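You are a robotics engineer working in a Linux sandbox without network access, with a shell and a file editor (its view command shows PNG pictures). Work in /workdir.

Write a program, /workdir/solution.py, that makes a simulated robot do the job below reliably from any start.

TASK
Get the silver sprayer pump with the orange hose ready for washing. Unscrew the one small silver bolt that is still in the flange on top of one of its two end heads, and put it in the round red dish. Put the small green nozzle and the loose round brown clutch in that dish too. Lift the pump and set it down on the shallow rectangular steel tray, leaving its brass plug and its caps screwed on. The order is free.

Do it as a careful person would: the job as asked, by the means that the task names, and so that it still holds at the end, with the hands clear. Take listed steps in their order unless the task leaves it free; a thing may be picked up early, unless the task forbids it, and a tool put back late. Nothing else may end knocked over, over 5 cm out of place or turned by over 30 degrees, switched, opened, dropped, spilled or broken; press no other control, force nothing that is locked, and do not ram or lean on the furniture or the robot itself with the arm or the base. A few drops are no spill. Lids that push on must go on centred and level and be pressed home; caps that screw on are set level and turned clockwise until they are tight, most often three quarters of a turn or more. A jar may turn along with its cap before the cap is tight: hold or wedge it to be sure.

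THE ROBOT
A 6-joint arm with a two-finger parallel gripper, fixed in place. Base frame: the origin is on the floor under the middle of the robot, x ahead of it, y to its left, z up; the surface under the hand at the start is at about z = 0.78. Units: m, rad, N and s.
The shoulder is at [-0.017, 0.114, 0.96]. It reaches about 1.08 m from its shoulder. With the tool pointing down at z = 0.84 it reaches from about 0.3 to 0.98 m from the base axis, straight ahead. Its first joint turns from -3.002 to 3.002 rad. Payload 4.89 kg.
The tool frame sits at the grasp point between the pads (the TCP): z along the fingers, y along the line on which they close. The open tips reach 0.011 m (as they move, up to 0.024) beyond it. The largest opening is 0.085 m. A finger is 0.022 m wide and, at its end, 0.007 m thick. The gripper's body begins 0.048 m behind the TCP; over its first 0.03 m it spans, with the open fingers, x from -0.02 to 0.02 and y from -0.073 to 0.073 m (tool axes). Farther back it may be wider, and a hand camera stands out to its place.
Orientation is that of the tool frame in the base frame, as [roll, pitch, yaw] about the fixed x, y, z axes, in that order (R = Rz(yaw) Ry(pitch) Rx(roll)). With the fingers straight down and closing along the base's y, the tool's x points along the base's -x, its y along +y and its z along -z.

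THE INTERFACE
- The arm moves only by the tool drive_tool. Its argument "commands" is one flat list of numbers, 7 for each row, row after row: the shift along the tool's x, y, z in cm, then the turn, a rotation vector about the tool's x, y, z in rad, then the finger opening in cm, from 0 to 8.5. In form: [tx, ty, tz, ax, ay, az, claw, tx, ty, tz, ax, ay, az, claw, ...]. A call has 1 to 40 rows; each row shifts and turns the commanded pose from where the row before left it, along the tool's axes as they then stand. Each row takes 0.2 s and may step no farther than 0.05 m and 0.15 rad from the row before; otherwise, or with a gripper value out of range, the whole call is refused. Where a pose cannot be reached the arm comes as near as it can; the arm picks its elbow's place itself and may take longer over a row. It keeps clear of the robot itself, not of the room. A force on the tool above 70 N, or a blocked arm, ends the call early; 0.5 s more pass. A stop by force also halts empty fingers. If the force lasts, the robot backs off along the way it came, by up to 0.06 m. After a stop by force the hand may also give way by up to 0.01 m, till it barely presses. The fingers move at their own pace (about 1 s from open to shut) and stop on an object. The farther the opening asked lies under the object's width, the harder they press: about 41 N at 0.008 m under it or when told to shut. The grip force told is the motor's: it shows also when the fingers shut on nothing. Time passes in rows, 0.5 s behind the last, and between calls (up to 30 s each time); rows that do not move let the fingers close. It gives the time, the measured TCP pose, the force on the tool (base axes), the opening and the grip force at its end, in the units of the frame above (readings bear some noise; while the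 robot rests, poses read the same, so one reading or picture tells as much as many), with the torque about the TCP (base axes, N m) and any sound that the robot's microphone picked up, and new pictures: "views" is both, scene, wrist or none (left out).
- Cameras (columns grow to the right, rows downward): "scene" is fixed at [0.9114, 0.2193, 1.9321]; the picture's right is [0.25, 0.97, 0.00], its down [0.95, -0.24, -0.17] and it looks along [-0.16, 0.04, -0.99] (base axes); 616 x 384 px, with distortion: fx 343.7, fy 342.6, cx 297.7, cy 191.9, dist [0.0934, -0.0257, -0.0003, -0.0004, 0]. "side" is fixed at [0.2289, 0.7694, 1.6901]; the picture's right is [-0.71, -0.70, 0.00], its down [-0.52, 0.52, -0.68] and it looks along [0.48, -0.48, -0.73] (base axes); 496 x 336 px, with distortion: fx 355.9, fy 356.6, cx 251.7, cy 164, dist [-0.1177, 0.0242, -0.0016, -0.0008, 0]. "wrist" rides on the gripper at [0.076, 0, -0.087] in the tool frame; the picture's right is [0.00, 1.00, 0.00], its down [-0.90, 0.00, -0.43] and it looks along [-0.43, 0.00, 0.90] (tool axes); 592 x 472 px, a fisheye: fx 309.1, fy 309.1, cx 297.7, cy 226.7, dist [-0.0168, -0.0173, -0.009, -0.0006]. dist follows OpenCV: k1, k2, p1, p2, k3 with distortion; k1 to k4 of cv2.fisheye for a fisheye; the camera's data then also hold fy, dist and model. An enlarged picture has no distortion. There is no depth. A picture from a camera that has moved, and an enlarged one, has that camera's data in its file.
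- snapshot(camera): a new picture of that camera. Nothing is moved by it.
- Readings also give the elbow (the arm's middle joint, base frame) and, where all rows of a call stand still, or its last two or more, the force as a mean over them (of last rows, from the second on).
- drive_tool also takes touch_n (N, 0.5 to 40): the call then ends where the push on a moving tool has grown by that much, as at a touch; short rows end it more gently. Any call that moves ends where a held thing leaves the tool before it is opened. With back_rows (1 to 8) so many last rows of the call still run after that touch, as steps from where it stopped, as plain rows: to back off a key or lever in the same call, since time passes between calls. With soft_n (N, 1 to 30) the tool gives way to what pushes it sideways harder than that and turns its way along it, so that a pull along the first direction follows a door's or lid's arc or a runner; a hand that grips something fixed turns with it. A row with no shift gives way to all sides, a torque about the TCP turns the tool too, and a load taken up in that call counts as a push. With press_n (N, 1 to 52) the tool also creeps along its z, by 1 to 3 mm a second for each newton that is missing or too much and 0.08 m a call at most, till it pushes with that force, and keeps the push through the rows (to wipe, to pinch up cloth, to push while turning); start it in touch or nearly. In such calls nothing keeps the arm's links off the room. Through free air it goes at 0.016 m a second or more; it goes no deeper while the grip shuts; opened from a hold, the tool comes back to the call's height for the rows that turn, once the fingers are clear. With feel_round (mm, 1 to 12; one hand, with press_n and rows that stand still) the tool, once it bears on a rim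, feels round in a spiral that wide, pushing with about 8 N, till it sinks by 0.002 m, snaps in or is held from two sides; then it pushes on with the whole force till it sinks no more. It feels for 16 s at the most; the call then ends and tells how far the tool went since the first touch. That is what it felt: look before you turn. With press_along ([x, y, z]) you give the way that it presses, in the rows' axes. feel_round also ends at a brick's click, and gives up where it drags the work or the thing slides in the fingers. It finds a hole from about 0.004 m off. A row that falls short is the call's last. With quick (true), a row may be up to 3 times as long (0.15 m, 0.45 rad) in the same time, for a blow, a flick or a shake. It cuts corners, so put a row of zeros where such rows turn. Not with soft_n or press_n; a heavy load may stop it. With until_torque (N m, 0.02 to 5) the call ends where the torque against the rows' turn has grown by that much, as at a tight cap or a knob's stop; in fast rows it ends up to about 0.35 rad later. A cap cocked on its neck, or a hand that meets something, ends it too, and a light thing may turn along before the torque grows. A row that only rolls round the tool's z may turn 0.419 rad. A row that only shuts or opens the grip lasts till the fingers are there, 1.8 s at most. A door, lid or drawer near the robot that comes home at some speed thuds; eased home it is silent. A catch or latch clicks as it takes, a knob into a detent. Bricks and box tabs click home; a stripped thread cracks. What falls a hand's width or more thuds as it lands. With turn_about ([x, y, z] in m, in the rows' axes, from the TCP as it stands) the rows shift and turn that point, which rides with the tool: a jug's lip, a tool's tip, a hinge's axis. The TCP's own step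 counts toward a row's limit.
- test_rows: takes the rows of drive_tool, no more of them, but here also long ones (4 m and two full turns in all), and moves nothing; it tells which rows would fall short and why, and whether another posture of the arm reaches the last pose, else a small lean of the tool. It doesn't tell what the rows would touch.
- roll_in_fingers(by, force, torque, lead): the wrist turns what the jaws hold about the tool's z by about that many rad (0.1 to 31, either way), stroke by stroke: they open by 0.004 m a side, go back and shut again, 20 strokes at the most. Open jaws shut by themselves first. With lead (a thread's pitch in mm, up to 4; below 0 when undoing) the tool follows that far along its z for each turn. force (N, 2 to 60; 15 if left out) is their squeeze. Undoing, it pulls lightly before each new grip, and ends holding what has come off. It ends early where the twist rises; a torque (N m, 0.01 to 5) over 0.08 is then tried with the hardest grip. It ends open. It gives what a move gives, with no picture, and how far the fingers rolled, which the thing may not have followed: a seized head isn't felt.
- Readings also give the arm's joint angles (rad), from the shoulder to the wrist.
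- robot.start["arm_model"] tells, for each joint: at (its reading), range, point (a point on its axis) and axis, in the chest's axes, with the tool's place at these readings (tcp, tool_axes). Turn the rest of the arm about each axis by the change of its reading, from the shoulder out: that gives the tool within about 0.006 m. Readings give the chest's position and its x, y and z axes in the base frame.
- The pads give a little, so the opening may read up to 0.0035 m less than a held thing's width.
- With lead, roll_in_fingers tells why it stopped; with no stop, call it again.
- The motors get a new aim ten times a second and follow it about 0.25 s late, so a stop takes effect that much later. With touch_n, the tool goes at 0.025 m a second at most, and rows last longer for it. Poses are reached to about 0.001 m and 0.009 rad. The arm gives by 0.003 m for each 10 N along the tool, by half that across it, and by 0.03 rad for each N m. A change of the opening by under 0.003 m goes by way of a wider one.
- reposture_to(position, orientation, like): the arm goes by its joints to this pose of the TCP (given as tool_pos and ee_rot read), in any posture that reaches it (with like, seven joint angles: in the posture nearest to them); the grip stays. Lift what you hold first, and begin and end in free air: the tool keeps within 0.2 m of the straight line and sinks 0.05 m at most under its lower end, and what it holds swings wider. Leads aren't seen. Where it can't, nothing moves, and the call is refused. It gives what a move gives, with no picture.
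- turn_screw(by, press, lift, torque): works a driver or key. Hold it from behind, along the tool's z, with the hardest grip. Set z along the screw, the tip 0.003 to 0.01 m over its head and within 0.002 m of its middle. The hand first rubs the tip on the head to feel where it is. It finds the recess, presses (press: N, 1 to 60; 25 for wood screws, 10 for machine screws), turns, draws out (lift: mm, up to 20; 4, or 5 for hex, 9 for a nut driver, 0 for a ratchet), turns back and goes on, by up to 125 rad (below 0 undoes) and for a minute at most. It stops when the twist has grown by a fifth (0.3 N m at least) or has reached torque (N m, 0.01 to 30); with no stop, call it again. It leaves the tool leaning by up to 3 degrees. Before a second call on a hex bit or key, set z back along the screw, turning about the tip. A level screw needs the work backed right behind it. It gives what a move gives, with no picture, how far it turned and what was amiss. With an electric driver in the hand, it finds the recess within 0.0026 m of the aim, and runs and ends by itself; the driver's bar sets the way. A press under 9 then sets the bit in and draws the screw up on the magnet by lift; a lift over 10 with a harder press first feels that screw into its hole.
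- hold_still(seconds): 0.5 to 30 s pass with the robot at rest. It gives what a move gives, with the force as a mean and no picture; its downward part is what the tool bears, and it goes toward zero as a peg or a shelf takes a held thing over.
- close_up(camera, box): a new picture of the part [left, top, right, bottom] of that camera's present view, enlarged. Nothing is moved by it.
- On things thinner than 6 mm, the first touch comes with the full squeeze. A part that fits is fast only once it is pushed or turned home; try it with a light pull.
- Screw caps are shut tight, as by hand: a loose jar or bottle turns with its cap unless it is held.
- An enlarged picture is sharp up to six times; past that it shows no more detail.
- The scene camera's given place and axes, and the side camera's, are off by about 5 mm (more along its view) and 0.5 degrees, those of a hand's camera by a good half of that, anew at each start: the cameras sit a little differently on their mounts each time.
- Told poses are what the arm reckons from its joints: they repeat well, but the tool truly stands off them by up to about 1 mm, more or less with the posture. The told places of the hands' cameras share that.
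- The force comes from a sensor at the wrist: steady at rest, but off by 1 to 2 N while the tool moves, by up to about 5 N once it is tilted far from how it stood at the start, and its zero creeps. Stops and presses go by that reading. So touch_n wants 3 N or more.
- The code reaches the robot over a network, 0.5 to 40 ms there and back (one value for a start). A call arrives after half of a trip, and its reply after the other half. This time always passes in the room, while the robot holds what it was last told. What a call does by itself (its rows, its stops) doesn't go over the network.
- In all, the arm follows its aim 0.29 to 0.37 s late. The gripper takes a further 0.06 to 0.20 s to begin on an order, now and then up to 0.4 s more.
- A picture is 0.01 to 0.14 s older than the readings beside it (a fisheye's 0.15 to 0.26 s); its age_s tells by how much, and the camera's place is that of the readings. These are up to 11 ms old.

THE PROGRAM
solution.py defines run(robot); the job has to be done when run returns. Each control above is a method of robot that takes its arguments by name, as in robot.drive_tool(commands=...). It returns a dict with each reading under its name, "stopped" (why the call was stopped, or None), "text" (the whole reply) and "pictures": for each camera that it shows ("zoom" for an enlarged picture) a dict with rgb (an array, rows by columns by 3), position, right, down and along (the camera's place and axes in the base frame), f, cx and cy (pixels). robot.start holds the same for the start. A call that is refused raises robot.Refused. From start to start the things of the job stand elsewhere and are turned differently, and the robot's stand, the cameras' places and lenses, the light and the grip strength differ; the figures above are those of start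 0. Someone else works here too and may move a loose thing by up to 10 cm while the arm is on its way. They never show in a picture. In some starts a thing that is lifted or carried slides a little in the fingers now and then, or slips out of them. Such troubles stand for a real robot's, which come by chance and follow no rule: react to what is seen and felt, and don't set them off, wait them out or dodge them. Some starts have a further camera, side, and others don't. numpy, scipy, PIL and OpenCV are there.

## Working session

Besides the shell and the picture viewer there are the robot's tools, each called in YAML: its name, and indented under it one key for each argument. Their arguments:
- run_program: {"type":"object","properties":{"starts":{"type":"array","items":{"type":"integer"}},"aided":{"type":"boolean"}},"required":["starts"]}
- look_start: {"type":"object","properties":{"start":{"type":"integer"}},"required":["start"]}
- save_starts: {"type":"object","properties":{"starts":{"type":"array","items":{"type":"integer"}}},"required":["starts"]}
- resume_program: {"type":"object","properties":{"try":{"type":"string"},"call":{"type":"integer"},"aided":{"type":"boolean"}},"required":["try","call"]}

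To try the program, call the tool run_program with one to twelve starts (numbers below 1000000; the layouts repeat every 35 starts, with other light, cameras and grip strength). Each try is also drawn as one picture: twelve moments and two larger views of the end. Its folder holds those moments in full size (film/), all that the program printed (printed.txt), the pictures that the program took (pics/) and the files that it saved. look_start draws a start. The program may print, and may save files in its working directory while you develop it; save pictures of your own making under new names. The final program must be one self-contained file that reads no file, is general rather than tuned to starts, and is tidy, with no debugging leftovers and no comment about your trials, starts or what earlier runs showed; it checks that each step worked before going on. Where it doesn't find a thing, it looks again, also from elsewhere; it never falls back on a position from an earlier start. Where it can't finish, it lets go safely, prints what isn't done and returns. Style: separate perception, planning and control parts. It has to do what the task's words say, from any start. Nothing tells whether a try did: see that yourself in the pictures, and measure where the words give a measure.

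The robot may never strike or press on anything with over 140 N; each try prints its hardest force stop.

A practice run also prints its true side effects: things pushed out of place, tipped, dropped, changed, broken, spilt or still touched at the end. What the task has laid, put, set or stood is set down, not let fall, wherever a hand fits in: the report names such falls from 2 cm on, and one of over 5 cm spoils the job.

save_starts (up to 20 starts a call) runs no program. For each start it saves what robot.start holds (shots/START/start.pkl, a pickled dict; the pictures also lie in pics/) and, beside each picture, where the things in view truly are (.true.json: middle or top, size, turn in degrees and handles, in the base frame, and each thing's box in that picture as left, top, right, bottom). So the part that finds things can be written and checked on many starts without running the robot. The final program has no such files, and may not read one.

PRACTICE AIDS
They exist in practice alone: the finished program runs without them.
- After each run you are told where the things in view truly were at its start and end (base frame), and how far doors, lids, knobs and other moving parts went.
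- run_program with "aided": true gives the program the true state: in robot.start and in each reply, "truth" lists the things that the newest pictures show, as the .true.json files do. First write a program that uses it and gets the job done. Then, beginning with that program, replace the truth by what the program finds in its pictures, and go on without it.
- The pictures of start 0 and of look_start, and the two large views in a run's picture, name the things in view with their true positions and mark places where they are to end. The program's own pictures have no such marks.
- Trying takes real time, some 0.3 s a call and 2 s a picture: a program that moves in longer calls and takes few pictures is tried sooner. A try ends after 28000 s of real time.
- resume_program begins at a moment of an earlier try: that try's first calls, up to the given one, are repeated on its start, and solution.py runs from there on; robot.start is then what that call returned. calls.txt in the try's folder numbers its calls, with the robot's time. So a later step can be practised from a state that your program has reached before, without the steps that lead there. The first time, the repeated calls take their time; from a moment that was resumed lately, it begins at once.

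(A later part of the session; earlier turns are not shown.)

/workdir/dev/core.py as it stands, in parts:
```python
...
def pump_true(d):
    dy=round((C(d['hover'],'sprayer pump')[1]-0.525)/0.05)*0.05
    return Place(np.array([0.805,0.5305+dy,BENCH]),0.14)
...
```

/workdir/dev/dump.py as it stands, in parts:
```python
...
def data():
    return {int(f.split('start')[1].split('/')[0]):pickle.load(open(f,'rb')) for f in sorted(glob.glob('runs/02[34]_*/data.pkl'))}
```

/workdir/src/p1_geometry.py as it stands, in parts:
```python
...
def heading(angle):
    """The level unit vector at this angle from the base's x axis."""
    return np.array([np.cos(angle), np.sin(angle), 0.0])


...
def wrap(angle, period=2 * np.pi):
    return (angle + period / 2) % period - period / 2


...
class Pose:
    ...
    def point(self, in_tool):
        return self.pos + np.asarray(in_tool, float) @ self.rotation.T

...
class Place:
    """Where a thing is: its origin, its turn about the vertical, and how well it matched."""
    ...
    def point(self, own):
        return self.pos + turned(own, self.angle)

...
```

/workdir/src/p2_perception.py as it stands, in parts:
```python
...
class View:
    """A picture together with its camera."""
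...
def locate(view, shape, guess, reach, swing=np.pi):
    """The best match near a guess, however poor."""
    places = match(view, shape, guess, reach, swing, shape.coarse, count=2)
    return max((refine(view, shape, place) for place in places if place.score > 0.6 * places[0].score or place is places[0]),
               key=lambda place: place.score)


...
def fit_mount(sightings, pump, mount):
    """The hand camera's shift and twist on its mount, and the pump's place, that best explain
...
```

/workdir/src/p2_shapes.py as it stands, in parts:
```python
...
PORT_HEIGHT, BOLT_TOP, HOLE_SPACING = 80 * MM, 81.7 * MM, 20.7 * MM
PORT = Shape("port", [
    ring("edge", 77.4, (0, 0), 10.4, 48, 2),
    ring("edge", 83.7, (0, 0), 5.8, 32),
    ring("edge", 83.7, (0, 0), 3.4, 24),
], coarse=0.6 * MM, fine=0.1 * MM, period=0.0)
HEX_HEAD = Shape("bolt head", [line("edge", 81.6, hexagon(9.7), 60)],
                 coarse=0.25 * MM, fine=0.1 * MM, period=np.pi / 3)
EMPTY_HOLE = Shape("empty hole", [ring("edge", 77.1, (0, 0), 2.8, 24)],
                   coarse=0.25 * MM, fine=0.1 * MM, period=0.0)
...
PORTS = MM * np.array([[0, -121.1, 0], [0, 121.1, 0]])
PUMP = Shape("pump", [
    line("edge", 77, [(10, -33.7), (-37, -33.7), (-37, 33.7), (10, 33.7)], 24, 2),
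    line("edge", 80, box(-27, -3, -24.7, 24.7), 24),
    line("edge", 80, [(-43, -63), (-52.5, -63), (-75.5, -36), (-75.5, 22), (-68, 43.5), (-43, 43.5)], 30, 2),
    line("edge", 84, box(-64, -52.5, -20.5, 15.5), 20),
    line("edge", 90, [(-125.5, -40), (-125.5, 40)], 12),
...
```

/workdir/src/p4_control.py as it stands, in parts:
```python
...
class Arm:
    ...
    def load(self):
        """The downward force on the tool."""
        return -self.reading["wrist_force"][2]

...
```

```bash
cd /workdir; cat dev/core.py; echo -----; cat dev/e14.py; echo -----; cat dev/e15.py; echo ----; cat dev/e16.py; ls runs
```

```text
exec(open('/workdir/src/p1_geometry.py').read())
exec(open('/workdir/dev/dump.py').read())
exec(open('/workdir/src/p2_perception.py').read())
exec(open('/workdir/src/p2_shapes.py').read())
def grid(view,place,z,rx,ry,res,step=10):
    xs=np.arange(rx[0],rx[1],res);ys=np.arange(ry[1],ry[0],-res)
    X,Y=np.meshgrid(xs,ys); P=place.point(np.stack([X*MM,Y*MM,0*X],-1).reshape(-1,3)); P[:,2]=z
    uv=view.project(P).reshape(*X.shape,2).astype(np.float32)
    im=cv2.remap(view.rgb[...,::-1].copy(),uv,None,cv2.INTER_CUBIC)
    if step:
        o=im.copy()
        for g in np.arange(np.ceil(rx[0]/step),rx[1]/step):
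            x=int(round((g*step-rx[0])/res)); cv2.line(o,(x,0),(x,len(ys)),(0,255,255) if g%5==0 else (255,200,0),1); cv2.putText(im,'%d'%round(g*step),(x-10,26),0,0.35,(0,255,255),1)
        for g in np.arange(np.ceil(ry[0]/step),ry[1]/step):
            y=int(round((ry[1]-g*step)/res)); cv2.line(o,(0,y),(len(xs),y),(0,255,255) if g%5==0 else (255,200,0),1); cv2.putText(im,'%d'%round(g*step),(0,y+4),0,0.35,(0,255,255),1)
        im=cv2.addWeighted(im,0.78,o,0.22,0)
    return im
def overlay(view,shape,place,scale=1,im=None):
    im=cv2.resize(view.rgb[...,::-1],None,fx=scale,fy=scale,interpolation=cv2.INTER_CUBIC) if im is None else im
    for s in shape.strokes:
        P=at_height(place.pos,0)+turned(s.points,place.angle); P[:,2]+=place.pos[2]
        for u in (view.project(P)+0.5)*scale-0.5: cv2.circle(im,(int(round(u[0]*8)),int(round(u[1]*8))),8,(0,255,0) if s.layer=='edge' else (255,0,255) if s.weight>0 else (255,128,0),-1,cv2.LINE_AA,3)
    return im
def C(pic,n): return np.array(pic['truth'][n]['centre'])
def pump_true(d):
    dy=round((C(d['hover'],'sprayer pump')[1]-0.525)/0.05)*0.05
    return Place(np.array([0.805,0.5305+dy,BENCH]),0.14)
def calibrated():
    X=pickle.load(open('/workdir/dev/cal.pkl','rb')); D=data(); out={}
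    for (s,d),q in zip(D.items(),X):
        R=lambda k:Rotation.from_euler('xyz',d[k.split('_')[0]]['tool'][1]).as_matrix()
        V={k:View(d[k],R(k)@(q[3:6]+[0,0,-2.2])*MM,R(k)@q[6:9]*0.001,View(d[k.split('_')[0]]).balance) for k in d}
        out[s]=(V,Place(pump_true(d).pos+np.array([q[0],q[1],0])*MM,0.14),d)
    return out
def tune(shape,cases,step=0.5*MM,n=6,dzs=(-4,-2,-1,0,1,2,4),blur=1*MM):
    for si,st in enumerate(shape.strokes):
        best=[]
        c=st.points.mean(0); rad=apart(st.points,c).max(); m=int(rad/step)+n+4
        for dz in dzs:
            tot=0;per=[]
            for v,P in cases:
                cen=P.point(c+[0,0,dz*MM]); pl=Plan(v,cen,m,step,blur)
                g=np.stack(np.meshgrid(np.arange(-n,n+1),np.arange(-n,n+1),0,indexing='ij'),-1)[:,:,0]*step
                pts=turned((st.points-c)[:,None,None]+g,P.angle)/step+m
                dirs=np.rint((st.across+P.angle)/np.pi*DIRECTIONS).astype(int)%DIRECTIONS
                sc=np.mean([cv2.remap(pl.layer(int(k) if st.layer=='edge' else st.layer),p[...,1].astype(np.float32),p[...,0].astype(np.float32),1) for p,k in zip(pts,dirs)],0)
                tot=tot+sc*np.sign(st.weight)
                per.append(sc[n,n])
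            tot/=len(cases); i,j=np.unravel_index(np.argmax(tot-0.002*np.hypot(g[...,0],g[...,1])/MM),tot.shape)
            best.append((tot[i,j],dz,(i-n)*step/MM,(j-n)*step/MM))
            if dz==0: now=np.array(per)
        print(si,st.layer,np.round(c*1000),'now %.2f'%now.mean(),'best %.2f dz %g du %.1f dv %.1f'%max(best))
-----
Z=np.array([0,0,1.])
def run(robot):
    a=A(robot)
    pc=np.array(a.truth('sprayer pump')['centre']); dy=round((pc[1]-0.525)/0.05)*0.05
    O=np.array([0.805,0.5305+dy,0]);u=np.array([0.990,0.139,0]);v=np.array([-0.139,0.990,0])
    B=O+u*0.0215-v*0.1216
    def tr():
        s=''
        for n in ['head bolt','sprayer pump','10 mm spanner']:
            p=a.truth(n,B+Z*0.85)
            if p: s+=' %s %s %s %s'%(n[:4],p['centre'],p['yaw'],p['tilt'])
        return s
    def look(T,half,name):
        r=a.snap('wrist',name); zz(a,'wrist',r['pictures']['wrist'],T,half,name+'z'); a.last=dict(a.last,truth=r['truth'])
    e=np.array([np.cos(np.radians(88)),np.sin(np.radians(88)),0])
    C=np.array([0.729,0.382+dy,0]); H=C-e*0.063; L=0.058
    G=H+e*L; R=down(np.radians(88))
    def probe(P,R,z0,claw,name):
        a.go(P+Z*(z0+0.03),R,claw=claw,quiet=True); a.go(P+Z*z0,R,quiet=True,step=0.01)
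        a.last=robot.drive_tool(commands=[0,0,0.05,0,0,0,claw]*30,touch_n=3); a.sync(); print(name,a.p[2]-0.0243,a.last['wrist_force'])
        a.go(P+Z*(z0+0.03),R,quiet=True)
    Rb=down(0.14)
    a.go(B+Z*0.95,Rb,claw=0,quiet=True)
    probe(B+u*0.006,Rb,0.893,0,'bolt top')
    probe(B+u*0.004,Rb,0.889,1.5,'flange')
    probe(O+v*0.1216+u*0.026,Rb,0.889,0,'flange2')
    a.go(G+Z*0.93,Rb,claw=2.2,quiet=True)
    probe(G,R,0.812,2.2,'table')
    a.go(G+Z*0.86,R,claw=2.2,quiet=True); a.go(G+Z*0.84,R,quiet=True)
    a.go(G+Z*0.8055,R,step=0.005); a.grip(0)
    a.go(a.cp+Z*0.006,step=0.002,quiet=True); a.go(a.cp-e*0.06,step=0.01,quiet=True); print(a.st()[:120],tr())
    a.go(a.cp+Z*0.03+[0.03,0,0],step=0.01,quiet=True)
    a.go(a.cp,down(0),quiet=True); R=down(0.14-np.pi/2); a.go(a.cp,R,quiet=True)
    z=0.8055+0.0775
    a.go(B-v*(L+0.03)+Z*z,R,step=0.015); look(B-v*0.015+Z*0.86,90,'c'); print(tr())
    a.go(B-v*(L+0.016)+Z*z,R,step=0.005); look(B-v*0.005+Z*0.86,70,'d'); print(tr())
    a.go(B-v*(L-0.002)+Z*z,R,step=0.001,touch_n=3); look(B+Z*0.86,70,'e'); print(tr())
    piv=a.cR.T@(B+Z*z-a.cp); print(piv)
    for i in range(8):
        a.last=robot.drive_tool(commands=[0,0,0,0,0,-0.045,0]*2+[0]*14,turn_about=[float(x) for x in piv]); print(a.st()[:125],tr())
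    look(B+Z*0.86,70,'f')
-----
Z=np.array([0,0,1.])
def run(robot):
    a=A(robot)
    pc=np.array(a.truth('sprayer pump')['centre']); dy=round((pc[1]-0.525)/0.05)*0.05
    O=np.array([0.805,0.5305+dy,0]);u=np.array([0.990,0.139,0]);v=np.array([-0.139,0.990,0])
    B=O+u*0.0215-v*0.1216
    def tr():
        b=a.truth('head bolt',B+Z*0.85);p=a.truth('sprayer pump')
        return 'bolt %s pump %s %s %s'%(b and b['yaw'],p['centre'],p['yaw'],p['tilt'])
    def look():
        r=a.snap('wrist','s'); a.last=dict(a.last,truth=r['truth'])
    S=np.array([0.544,0.56+dy,0.788])+np.array([0.951,0.309,0])*0.076
    R=down(np.pi-0.3,-0.0); 
    R=down(-2.2,0.55); p=S-R@(CAMA*0.2+CAMP)
    a.go([p[0],p[1],1.0],down(-1.2),claw=0,quiet=True); a.go([p[0],p[1],1.0],down(-2.2),quiet=True)
    for yaw,lean in [(-2.6,0.0)]:
        R=down(yaw,lean); p=S+np.array([0.951,0.309,0])*0.16-R@CAMP; p[2]=0.89
        R=down(0.3,-0.0)
    R=down(-2.6); a.go([S[0]+0.02,S[1]-0.04,1.0],R,quiet=True); a.go([S[0]+0.02,S[1]-0.04,0.85],R,quiet=True)
    r=a.snap('wrist','t'); zz(a,'wrist',r['pictures']['wrist'],S,50,'tz')
    a.go([S[0]+0.02,S[1]-0.04,0.97],R,quiet=True); a.go(a.cp,down(-1.2),quiet=True)
    off=0.003
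    def pose(th,z):
        R=down(0.14+th); return B+Z*z-R[:,0]*off,R
    h=np.pi/6
    a.go(*pose(-h,0.95),claw=1.7,quiet=True)
    a.go(*pose(-h,0.90),quiet=True); look()
    a.go(*pose(-h,0.8815),step=0.003,quiet=True)
    def call(rows,**k):
        a.last=robot.drive_tool(commands=[float(x) for r in rows for x in r],turn_about=[off,0,0],**k)
    St=lambda c,n=1:[[0,0,0,0,0,0,c]]*n
    for sp in [0.03,0.15]:
      for T in [0.12,0.16,0.2,0.24]:
        call(St(0)+St(0,2))
        call([[0,0,0,0,0,-sp,0]]*int(0.45/sp),until_torque=T); l=a.last
        print(sp,T,l['stopped'] and l['stopped'][:30],round(l['ee_rot'][2],3),l['moment'][2],l['grip_width'],tr())
        call(St(1.6)); a.sync(); a.claw=1.6; a.go(*pose(-h,0.8815),quiet=True)
    # press on the head with shut fingers
    a.go(a.cp+Z*0.02,quiet=True); a.go(B+Z*0.895+u*0.002,down(0.14),claw=0,quiet=True);a.drive(St(0,3))
    a.go(B+Z*0.8865+u*0.002,quiet=True,step=0.003)
    for i in range(8):
        a.drive([[0,0,0.1,0,0,0,0]]*2+St(0,2)); print(a.st()[:130],tr())
        if a.last['wrist_force'][2]>52 or a.truth('sprayer pump')['tilt']>1: break
    for i in range(3):
        a.drive([[0,0,0,0,0,-0.1,0]]*2); print(a.st()[:130],tr())
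    a.go(a.cp+Z*0.03,step=0.003,quiet=True); print(tr())
----
Z=np.array([0,0,1.])
def run(robot):
    a=A(robot); a.claw=0; dy=-0.05
    O=np.array([0.805,0.5305+dy,0]);u=np.array([0.990,0.139,0]);v=np.array([-0.139,0.990,0])
    B=O+u*0.0215-v*0.1216
    def tr():
        s=''
        for n in ['head bolt','10 mm spanner']:
            p=a.truth(n,B+Z*0.85)
            if p: s+=' %s %s %s %s'%(n[:4],p['centre'],p['yaw'],p['tilt'])
        return s
    def look(T,half,name):
        r=a.snap('wrist',name); zz(a,'wrist',r['pictures']['wrist'],T,half,name+'z'); a.last=dict(a.last,truth=r['truth'])
    def show(): 
        l=a.last; print(np.round(a.R.T@(B-a.p*[1,1,0])*1000,1)[:2],np.round(a.R.T@l['wrist_force'],1),l['moment'][2],l['grip_width'],tr(),a.extra()[:100])
    L=0.0603
    for dyy in [0.1,-0.2,0.2,-0.1,0,0]:
        a.last=robot.drive_tool(commands=[0,dyy/5,0,0,0,0,0]*5,press_n=3,press_along=[1,0,0]); show()
        if (a.R.T@(B-a.p))[0]<L+0.003: break
    look(B+Z*0.86,70,'e')
    piv=a.R.T@((B-a.p)*[1,1,0])
    for i in range(7):
        a.last=robot.drive_tool(commands=[0,0,0,0,0,-0.045,0]*2+[0]*14,turn_about=[float(x) for x in piv]); show()
    look(B+Z*0.86,70,'f')
003_start0
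004_start0
005_start0
006_start0
007_start0
008_start0
009_start0
010_start0
011_start0
012_start0
013_start2
014_start1
014_start10
014_start11
014_start12
014_start13
014_start3
014_start4
014_start5
014_start6
014_start7
014_start8
014_start9
015_start9
016_start9
017_start9
018_start9
019_start9
020_start9
021_start9
022_start0
022_start1
022_start14
022_start17
022_start2
022_start20
022_start28
022_start9
023_start0
024_start1
024_start14
024_start17
024_start2
024_start20
024_start28
024_start9
```

```bash
cd /workdir; cat dev/e8.py; echo ----; cat dev/e9.py; echo; echo ----; cat dev/e11.py; echo; cat runs/021_start9/printed.txt | cut -c1-220; cat dev/collect.py; cat dev/t1.py
```

```text
Z=np.array([0,0,1.])
def run(robot):
    a=A(robot); a.claw=0
    def tr():
        p=a.truth('sprayer pump');t=a.truth('steel parts tray')
        return 'pump %s %s %s %s tray %s %s %s'%(p['centre'],p['yaw'],p['tilt'],p['foot_top_z'],t['centre'],t['yaw'],t['tilt'])
    C=np.array([0.45,0.28,0])
    yaw,du,dv=np.pi/2,0.010,0
    R=down(yaw); u=-R[:,0]; v=R[:,1]
    P=C+u*du+v*dv
    a.go(P+Z*0.895,R,step=0.02,quiet=True)
    for i in range(16):
        a.drive([[0,0,0.15,0,0,0,0]]*2+[[0,0,0,0,0,0,0]]*2); print(a.st()[:100],tr())
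        if a.last['wrist_force'][2]>-2: break
    a.grip(8.5); a.go(a.cp+Z*0.08); print(tr())
    for T,yaw,lean in [([0.45,0.28,0.80],np.pi/2,1.0),([0.45,0.28,0.80],np.pi+0.3,0.7)]:
        p,R=lookpose(T,yaw,lean,0.34,0.2)
        a.go([a.cp[0],a.cp[1],1.02]); a.go([p[0],p[1],1.02],R); a.go(p,R)
        c=a.snap('wrist','s')['pictures']['wrist']; zz(a,'wrist',c,T,130,'z')
----
Z=np.array([0,0,1.])
def run(robot):
    a=A(robot)
    D=np.array(a.truth('red tank lid')['centre']); D[2]=0
    a.go(D+[-0.02,0,0.95],down(0),claw=0)
    a.go(D+[-0.03,0,0.86],down(0))
    r=a.snap('wrist','s')
    for t in r['truth']:
        if np.linalg.norm(np.array(t['centre'][:2])-D[:2])<0.09: print(t['name'],np.round((np.array(t['centre'])-D)*1000),t['size'],t['yaw'],t['tilt'],t['foot_top_z'])
    for rr in [0.035,0.05,0.058,0.064]:
        ang=np.radians(177+54+130)
        e=np.array([np.cos(ang),np.sin(ang),0])
        R=down(ang+np.pi/2) if np.cos(ang+np.pi/2)>0 else down(ang-np.pi/2)
        a.go(D+e*rr+Z*0.85,R,quiet=True);a.go(D+e*rr+Z*0.835,R,quiet=True)
        a.drive([[0,0,0.1,0,0,0,0]]*35,touch_n=3); print(rr,a.p[2]-0.0242)
        a.go(D+e*rr+Z*0.85,R,quiet=True)

----
Z=np.array([0,0,1.])
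def run(robot):
    a=A(robot)
    pc=np.array(a.truth('sprayer pump')['centre'])
    O=np.array([0.805,0.5305+round((pc[1]-0.525)/0.05)*0.05,0]);u=np.array([0.990,0.139,0]);v=np.array([-0.139,0.990,0])
    B=O+u*0.0215-v*0.1216
    def tr():
        b=a.truth('head bolt',B+Z*0.85);p=a.truth('sprayer pump')
        return 'bolt %s %s %s pump %s %s %s'%(b['centre'],b['yaw'],b['tilt'],p['centre'],p['yaw'],p['tilt'])
    def look(n):
        r=a.snap('wrist','s'); a.last=dict(a.last,truth=r['truth'])
        print('  ',tr())
    off=0.003
    def pose(th,z):
        R=down(0.14+th); return B+Z*z-R[:,0]*off,R
    h=np.pi/6
    a.go(*pose(-h,0.95),claw=1.7,quiet=True)
    a.go(*pose(-h,0.90),quiet=True); look(0)
    z=0.8812
    a.go(*pose(-h,z),step=0.003,quiet=True)
    def call(rows,**k):
        a.last=robot.drive_tool(commands=[float(x) for r in rows for x in r],turn_about=[off,0,0],**k)
        if a.last['stopped']: print(a.last['stopped'])
    S=lambda c,n=1:[[0,0,0,0,0,0,c]]*n
    T=lambda c,s:[[0,0,0,0,0,s*np.pi/9,c]]*3
    pull=0.15
    for i in range(4):
        rows=[]
        if i: rows+=[[0,0,pull-0.1/6,0,0,0,0]]+S(0)+S(1.6)+T(1.6,1)+S(1.6)
        rows+=S(0)+T(0,-1)+[[0,0,-pull,0,0,0,0]]+S(0,4)
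        call(rows)
        print(i,a.st()[:125],tr())
    call(S(1.6)); a.sync()
    a.go(a.cp+Z*0.06,quiet=True)
    G=O-u*0.023; R=down(0.14)
    def hold():
        a.last=robot.hold_still(seconds=1.0); print('hold',a.st(),tr())
    a.go(G+Z*0.93,R,claw=8.5,quiet=True)
    a.go(G+Z*0.88,R,quiet=True)
    a.go(G+Z*0.85,R,step=0.002,touch_n=4)
    a.go(a.cp+Z*0.0045,R,quiet=True); look(1)
    a.grip(0); hold()
    a.go(a.cp+Z*0.012,R,step=0.002,quiet=True); hold()
    a.go(a.cp+Z*0.03,R,step=0.005,quiet=True); hold()
    a.last=robot.hold_still(seconds=10.0);hold()

[70.6 -0.7] [-0.7 -1.9  0.8] 0.16 0.0085  10 m [0.855, 0.289, 0.861] 99.0 0 
[66.4  0.3] [-0.1  0.6  1.1] -0.01 0.0085  10 m [0.853, 0.293, 0.86] 98.0 0 
[61.9 -0.7] [-1.1 -2.4  1.3] 0.14 0.0085  10 m [0.853, 0.298, 0.861] 99.0 0 
[61.9 -1. ] [-1.6 -1.7 -0.6] 0.09 0.0085  head [0.844, 0.364, 0.853] -82.0 0 10 m [0.859, 0.299, 0.861] 103.0 0 
[61.6 -2.3] [ 0.2  1.2 -0.2] -0.33 0.0088  head [0.846, 0.364, 0.853] -78.0 0 10 m [0.866, 0.301, 0.861] 107.0 0 
[62.2 -1.8] [-1.2  1.5  0.1] -0.38 0.0088  head [0.846, 0.364, 0.853] -74.0 0 10 m [0.871, 0.303, 0.861] 112.0 0 
[62.3 -2.1] [-0.2  1.2  0. ] -0.3 0.0088  head [0.846, 0.364, 0.853] -68.0 0 10 m [0.877, 0.306, 0.861] 118.0 0 
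[62.5 -1.7] [-2.4  3.1  0.6] -0.32 0.0088  head [0.846, 0.364, 0.853] -63.0 0 10 m [0.882, 0.308, 0.861] 123.0 0 
[62.6 -2. ] [-3.9  2.6  0.2] -0.26 0.0088  head [0.846, 0.364, 0.853] -57.0 0 10 m [0.887, 0.312, 0.861] 128.0 0 
[62.8 -1.8] [-2.7  1.5 -0.4] -0.12 0.0085  head [0.845, 0.364, 0.853] -51.0 0 10 m [0.892, 0.316, 0.861] 134.0 0 
import pickle
WIDEST=0.085
CAMERA_AT=np.array([0.076,0,-0.087])
def stretch(pose):
    z=pose.rotation[:,2]; W=pose.pos-0.242*z; d=W[:2]-[0.06,0]; q=np.arctan2(d[1],d[0])-np.arcsin(0.134/np.hypot(*d))
    n=heading(q+np.pi/2); k=np.cross(n,z);k/=np.linalg.norm(k)
    return np.linalg.norm(W+0.1*k-0.134*n-[0.06,0,0.96])
def viewpoint(P,z=1.0):
    yaw=bearing(P-[0.06,0,0])
    for lean in np.arange(0,0.6,0.05):
        cam=Pose(np.zeros(3),yaw,lean).point(CAMERA_AT)
        p=Pose(at_height(P-cam-heading(yaw)*np.tan(lean+0.2)*(z+cam[2]-P[2]),z),yaw,lean)
        if stretch(p)<0.81: break
    return p
def project(cam,P):
    P=np.atleast_2d(P)-cam['position']
    x=P@cam['right'];y=P@cam['down'];z=P@cam['along'];d=cam['dist']
    r=np.hypot(x,y);th=np.arctan2(r,z);t2=th*th
    td=th*(1+d[0]*t2+d[1]*t2**2+d[2]*t2**3+d[3]*t2**4)
    return np.stack([cam['f']*x/r*td+cam['cx'],cam['fy']*y/r*td+cam['cy']],-1)
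def run(robot):
    arm=Arm(robot); D={}; T={}
    def note(r):
        for t in r['truth']:
            if t['name'] in('sprayer pump','red tank lid','loose clutch','green nozzle','steel parts tray','10 mm spanner','head bolt'): T[t['name']]=t
    note(robot.start)
    def shot(name,P=None,rad=0):
        r=robot.snapshot(camera='wrist'); note(r); c=r['pictures']['wrist']; D[name]=dict(c,truth=dict(T),tool=(arm.reading['tool_pos'],arm.reading['ee_rot']))
        if P is not None:
            for i,Q in enumerate(np.atleast_2d(P)):
                u=project(c,Q)[0]; h=max(49,rad/np.linalg.norm(Q-c['position'])*309)
                box=[int(max(0,u[0]-h)),int(max(0,u[1]-h)),int(min(592,u[0]+h)),int(min(472,u[1]+h))]
                D[name+'_z%d'%i]=dict(robot.close_up(camera='wrist',box=box)['pictures']['zoom'],truth=dict(T))
    C=lambda n:np.array(T[n]['centre'])
    for i,(x,y,yaw,lean) in enumerate([(0.6,0.3,0.0,0.1),(0.85,0.1,0.0,0.25)]):
        arm.move(Pose(np.array([x,y,1.12]),yaw,lean),settle=2,opening=0.085); shot('survey%d'%i)
    arm.move(viewpoint(C('red tank lid')),settle=2); shot('dish',C('red tank lid'),0.1)
    arm.move(viewpoint(C('loose clutch')),settle=2); shot('clutch',[C('loose clutch')+[0,0.015,0]],0.05)
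    arm.move(viewpoint(C('steel parts tray')),settle=2); shot('tray')
    dy=round((C('sprayer pump')[1]-0.525)/0.05)*0.05
    S=np.array([0.729,0.382+dy,0.783])
    arm.move(viewpoint(S),settle=2); shot('spanner',S,0.09)
    pump=Place(np.array([0.805,0.5305+dy,0.86]),0.14)
    arm.move(viewpoint(pump.point([-0.03,0,0])),settle=2); shot('pump',pump.point([[0,-0.1216,0],[0,0.1216,0],[-0.03,0,0]]),0.04)
    B=pump.point([0.0215,-0.1216,0]); port=pump.point([0.01,-0.1216,0])
    for i,(z,yaw) in enumerate([(0.94,0.14),(0.94,-1.43),(0.94,1.7),(0.91,1.7),(0.91,0.14),(0.91,-1.43)]):
        arm.move(Pose(at_height(port,z),yaw),settle=2); shot('bolt%d'%i,port,0.035)
    arm.move(Pose(at_height(port,0.92),0.14),Pose(at_height(pump.point([-0.023,0,0]),0.91),0.14),settle=2); shot('hover')
    pickle.dump(D,open('data.pkl','wb'))
exec(open('/workdir/dev/core.py').read())
import time
np.set_printoptions(precision=2,suppress=True,linewidth=200)
K=calibrated()
def truth(name,d,P):
    T=lambda n:at_height(C(d['hover'],n),BENCH)
    if name=='pump': return P
    if name=='clutch': return Place(T('loose clutch'),0)
    if name=='nozzle': return Place(T('green nozzle'),np.radians(22))
    if name=='dish': return Place(T('red tank lid'),0)
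    if name=='tray': return Place(T('steel parts tray'),np.pi/2)
    return Place(T('10 mm spanner')+0.065*heading(np.radians(-92)),np.radians(-92))
if __name__=='__main__':
  for sh,keys in [(PUMP,['pump','hover','survey0']),(CLUTCH,['clutch_z0','clutch','survey0']),(NOZZLE,['clutch_z0','clutch','survey0']),(DISH,['dish','survey1']),(TRAY,['tray']),(SPANNER,['spanner_z0','spanner','survey0'])]:
    for k in keys:
        o=[];t=time.time()
        for s,(V,P,d) in K.items():
            T=truth(sh.name,d,P); p=locate(V[k],sh,Place(T.pos+[0.011,-0.007,0],1.0),0.03 if '_z' in k else 0.12)
            o.append([*(p.pos-T.pos)[:2]*1000,np.degrees(wrap(p.angle-T.angle,sh.period or 1e-9)),p.score])
        o=np.array(o); print(sh.name,k,'t %.1f'%((time.time()-t)/8),'mean',o.mean(0),'sd',o.std(0),'min score %.2f'%o[:,3].min())
```

View /workdir/start0/pics/000_scene.png

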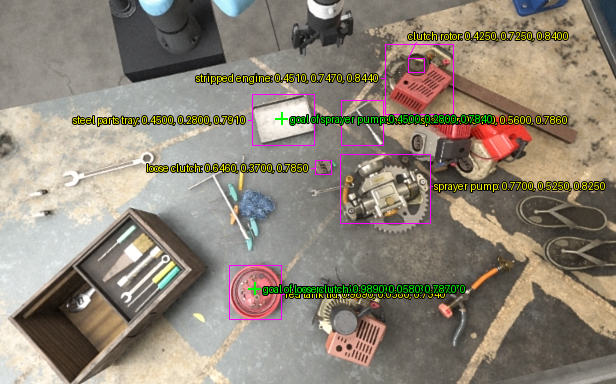

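```bash
cd /workdir; cat dev/m.py dev/dump.py; python3 -c "
exec(open('dev/core.py').read())
D=data()
d=D[0] if 0 in D else list(D.values())[0]
print(list(D.keys()), list(d.keys()))
ims=[d[k]['rgb'][...,::-1] for k in ['survey0','pump','dish','bolt1']]
cv2.imwrite('v/r1.png',np.vstack([np.hstack(ims[:2]),np.hstack(ims[2:])]))
"
```

```text
import sys,cv2,numpy as np
# usage: m.py out cols size files...
out,cols,size=sys.argv[1],int(sys.argv[2]),int(sys.argv[3])
ims=[]
for f in sys.argv[4:]:
    im=cv2.imread(f); s=size/im.shape[1]
    im=cv2.resize(im,None,fx=s,fy=s,interpolation=cv2.INTER_CUBIC if s>1 else cv2.INTER_AREA)
    cv2.putText(im,'/'.join(f.split('/')[-3:]).replace('pics/','').replace('.png',''),(3,14),0,0.45,(0,255,255),1)
    ims.append(im)
H=max(i.shape[0] for i in ims)
ims=[cv2.copyMakeBorder(i,0,H-i.shape[0],0,size-i.shape[1],0) for i in ims]
while len(ims)%cols: ims.append(np.zeros_like(ims[0]))
cv2.imwrite(out,np.vstack([np.hstack(ims[i:i+cols]) for i in range(0,len(ims),cols)]))
import pickle,sys,cv2,numpy as np,glob
def tile(ims,cols,w):
    o=[]
    for n,im in ims:
        s=w/im.shape[1]; im=cv2.resize(im,None,fx=s,fy=s,interpolation=cv2.INTER_CUBIC if s>1 else cv2.INTER_AREA)
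        cv2.putText(im,n,(3,14),0,0.45,(0,255,255),1); o.append(im)
    H=max(i.shape[0] for i in o); o=[cv2.copyMakeBorder(i,0,H-i.shape[0],0,w-i.shape[1],0) for i in o]
    while len(o)%cols:o.append(np.zeros_like(o[0]))
    return np.vstack([np.hstack(o[i:i+cols]) for i in range(0,len(o),cols)])
def data():
    return {int(f.split('start')[1].split('/')[0]):pickle.load(open(f,'rb')) for f in sorted(glob.glob('runs/02[34]_*/data.pkl'))}
[0, 1, 14, 17, 2, 20, 28, 9] ['survey0', 'survey1', 'dish', 'dish_z0', 'clutch', 'clutch_z0', 'tray', 'spanner', 'spanner_z0', 'pump', 'pump_z0', 'pump_z1', 'pump_z2', 'bolt0', 'bolt0_z0', 'bolt1', 'bolt1_z0', 'bolt2', 'bolt2_z0', 'bolt3', 'bolt3_z0', 'bolt4', 'bolt4_z0', 'bolt5', 'bolt5_z0', 'hover']
```

View /workdir/v/r1.png

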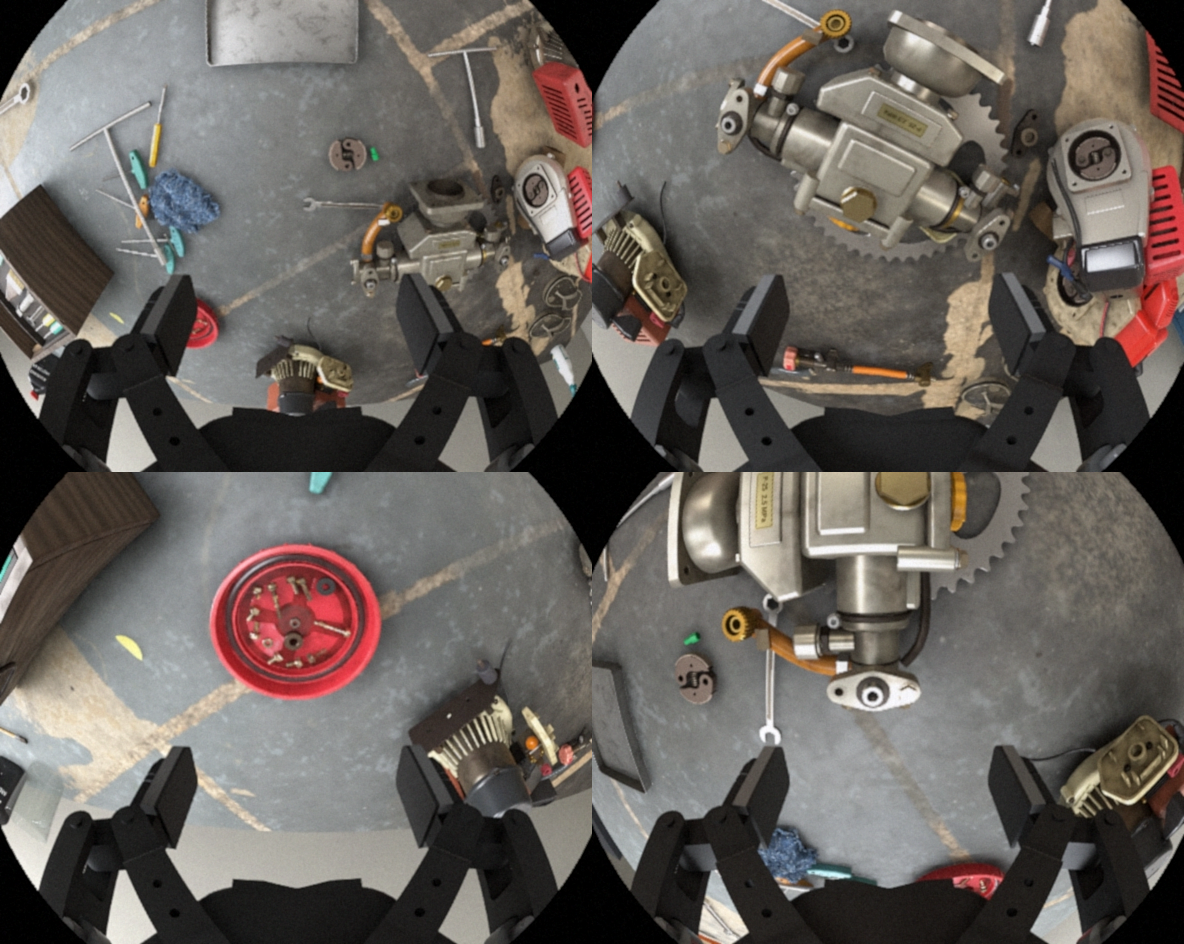

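```bash
cd /workdir; cat > dev/t4.py <<'EOF'
exec(open('/workdir/dev/core.py').read())
np.set_printoptions(precision=2,suppress=True,linewidth=200)
X=pickle.load(open('/workdir/dev/cal.pkl','rb'))
for (s,d),q in zip(data().items(),X):
    R=lambda k:Rotation.from_euler('xyz',d[k.split('_')[0]]['tool'][1]).as_matrix()
    V=lambda k:View(d[k],balance=View(d['survey0']).balance)
    P=pump_true(d)
    pump=locate(V('pump'),PUMP,P,0.05)
    S=[]
    for k,p in [('pump_z0',0),('pump_z1',1),('bolt1_z0',0),('bolt2_z0',0)]:
        seen=locate(V(k),PORT,Place(pump.point(PORTS[p])),0.01); S.append((R(k),V(k),seen,PORTS[p]))
    holes=[]
    for a,v,seen,p in S[:2]:
        for side in (1,-1):
            h=Place(seen.pos+side*HOLE_SPACING*heading(pump.angle))
            holes.append(locate(v,HEX_HEAD,h,0.002).score-locate(v,EMPTY_HOLE,h,0.002).score)
    m,pp=fit_mount(S,pump,np.zeros(6))
    b=pp.point(PORTS[0]+(HOLE_SPACING,0,0))
    hx=[locate(View(d[k],R(k)@m[:3],R(k)@m[3:]),HEX_HEAD,Place(b),0.002) for k in ['bolt0_z0','bolt1_z0','bolt2_z0','bolt4_z0']]
    print(s,'port',np.array([x[2].score for x in S]),'holes',np.array(holes),'mount',m*1000,'ba',q[3:9]+[0,0,-2.2,0,0,0],'\n    pump',(pp.pos-P.pos)[:2]*1000,round(pp.angle,4),'ba',q[:2],'hex',np.array([np.degrees(wrap(h.angle,np.pi/3)) for h in hx]),np.array([h.score for h in hx]),np.array([(h.pos-b)[:2]*1000 for h in hx]).mean(0))
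EOF
python3 dev/t4.py
```

```text
0 port [0.69 0.62 0.79 0.73] holes [ 0.2  -0.69 -0.54 -0.57] mount [ 0.76  0.33 -2.21 -3.92 -0.62  3.81] ba [ 0.38  0.2  -2.66 -5.06  2.39  3.59] 
    pump [ 0.9  -0.71] 0.1398 ba [ 0.72 -0.72] hex [7.5  8.81 8.81 8.81] [0.41 0.58 0.57 0.43] [ 0.2  -0.17]
1 port [0.69 0.58 0.6  0.54] holes [ 0.33 -0.67 -0.58 -0.61] mount [ 4.28 -1.12 -5.61 -6.57 -0.87  3.86] ba [ 5.04 -0.87 -5.33 -5.42 -5.04  4.79] 
    pump [-0.7   0.23] 0.1423 ba [-0.34  0.26] hex [8.81 8.81 8.81 8.81] [0.4  0.59 0.58 0.47] [0.35 0.07]
14 port [0.76 0.66 0.79 0.74] holes [ 0.34 -0.63 -0.58 -0.57] mount [ 2.22  1.48 -4.06 -4.83  0.71  4.68] ba [ 1.68  1.28 -4.46 -5.4   4.06  2.15] 
    pump [0.31 0.02] 0.1378 ba [ 0.02 -0.03] hex [7.5  8.81 8.81 7.5 ] [0.39 0.59 0.57 0.43] [0.17 0.18]
17 port [0.75 0.62 0.7  0.67] holes [ 0.34 -0.67 -0.55 -0.62] mount [-1.57  1.43 -3.72 -1.4  -2.66 -0.83] ba [-1.82  1.7  -3.79 -0.46 -1.17 -1.7 ] 
    pump [-0.15  0.76] 0.1392 ba [-0.19  0.65] hex [8.81 8.81 8.81 6.19] [0.38 0.54 0.58 0.37] [ 0.2  -0.07]
2 port [0.81 0.67 0.81 0.8 ] holes [ 0.36 -0.6  -0.59 -0.56] mount [-1.47  0.62 -2.3   0.44 -2.62 -2.9 ] ba [-1.56  0.67 -2.45  0.07 -2.48 -2.76] 
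    pump [ 0.19 -1.48] 0.1408 ba [ 0.21 -1.33] hex [ 7.5  10.12  8.81  7.5 ] [0.42 0.59 0.56 0.43] [0.09 0.03]
20 port [0.64 0.55 0.68 0.52] holes [ 0.23 -0.73 -0.32 -0.29] mount [-1.77 -0.14  1.02 -1.57 -1.47  0.29] ba [-1.82 -0.03  0.77 -1.88 -0.68 -0.42] 
    pump [ 0.47 -1.02] 0.1382 ba [ 0.26 -1.03] hex [8.81 8.81 5.06 8.81] [0.51 0.59 0.41 0.4 ] [0.59 0.1 ]
28 port [0.79 0.64 0.8  0.72] holes [ 0.39 -0.65 -0.57 -0.57] mount [ 0.28  0.12 -1.54  1.84 -0.94 -2.93] ba [-0.03  0.16 -1.56  1.76  0.54 -2.86] 
    pump [ 0.02 -0.27] 0.1395 ba [-0.11 -0.3 ] hex [ 7.5  10.12  8.81  8.81] [0.4  0.58 0.57 0.44] [0.25 0.03]
9 port [0.73 0.62 0.69 0.61] holes [ 0.37 -0.65 -0.58 -0.61] mount [ 2.81  0.27 -5.37  0.93 -0.69 -2.69] ba [ 2.36 -0.31 -5.79 -1.55  2.   -4.77] 
    pump [ 0.63 -1.21] 0.1375 ba [ 0.43 -1.19] hex [ 6.19 10.12  8.81  7.5 ] [0.25 0.59 0.55 0.42] [0.19 0.14]
```

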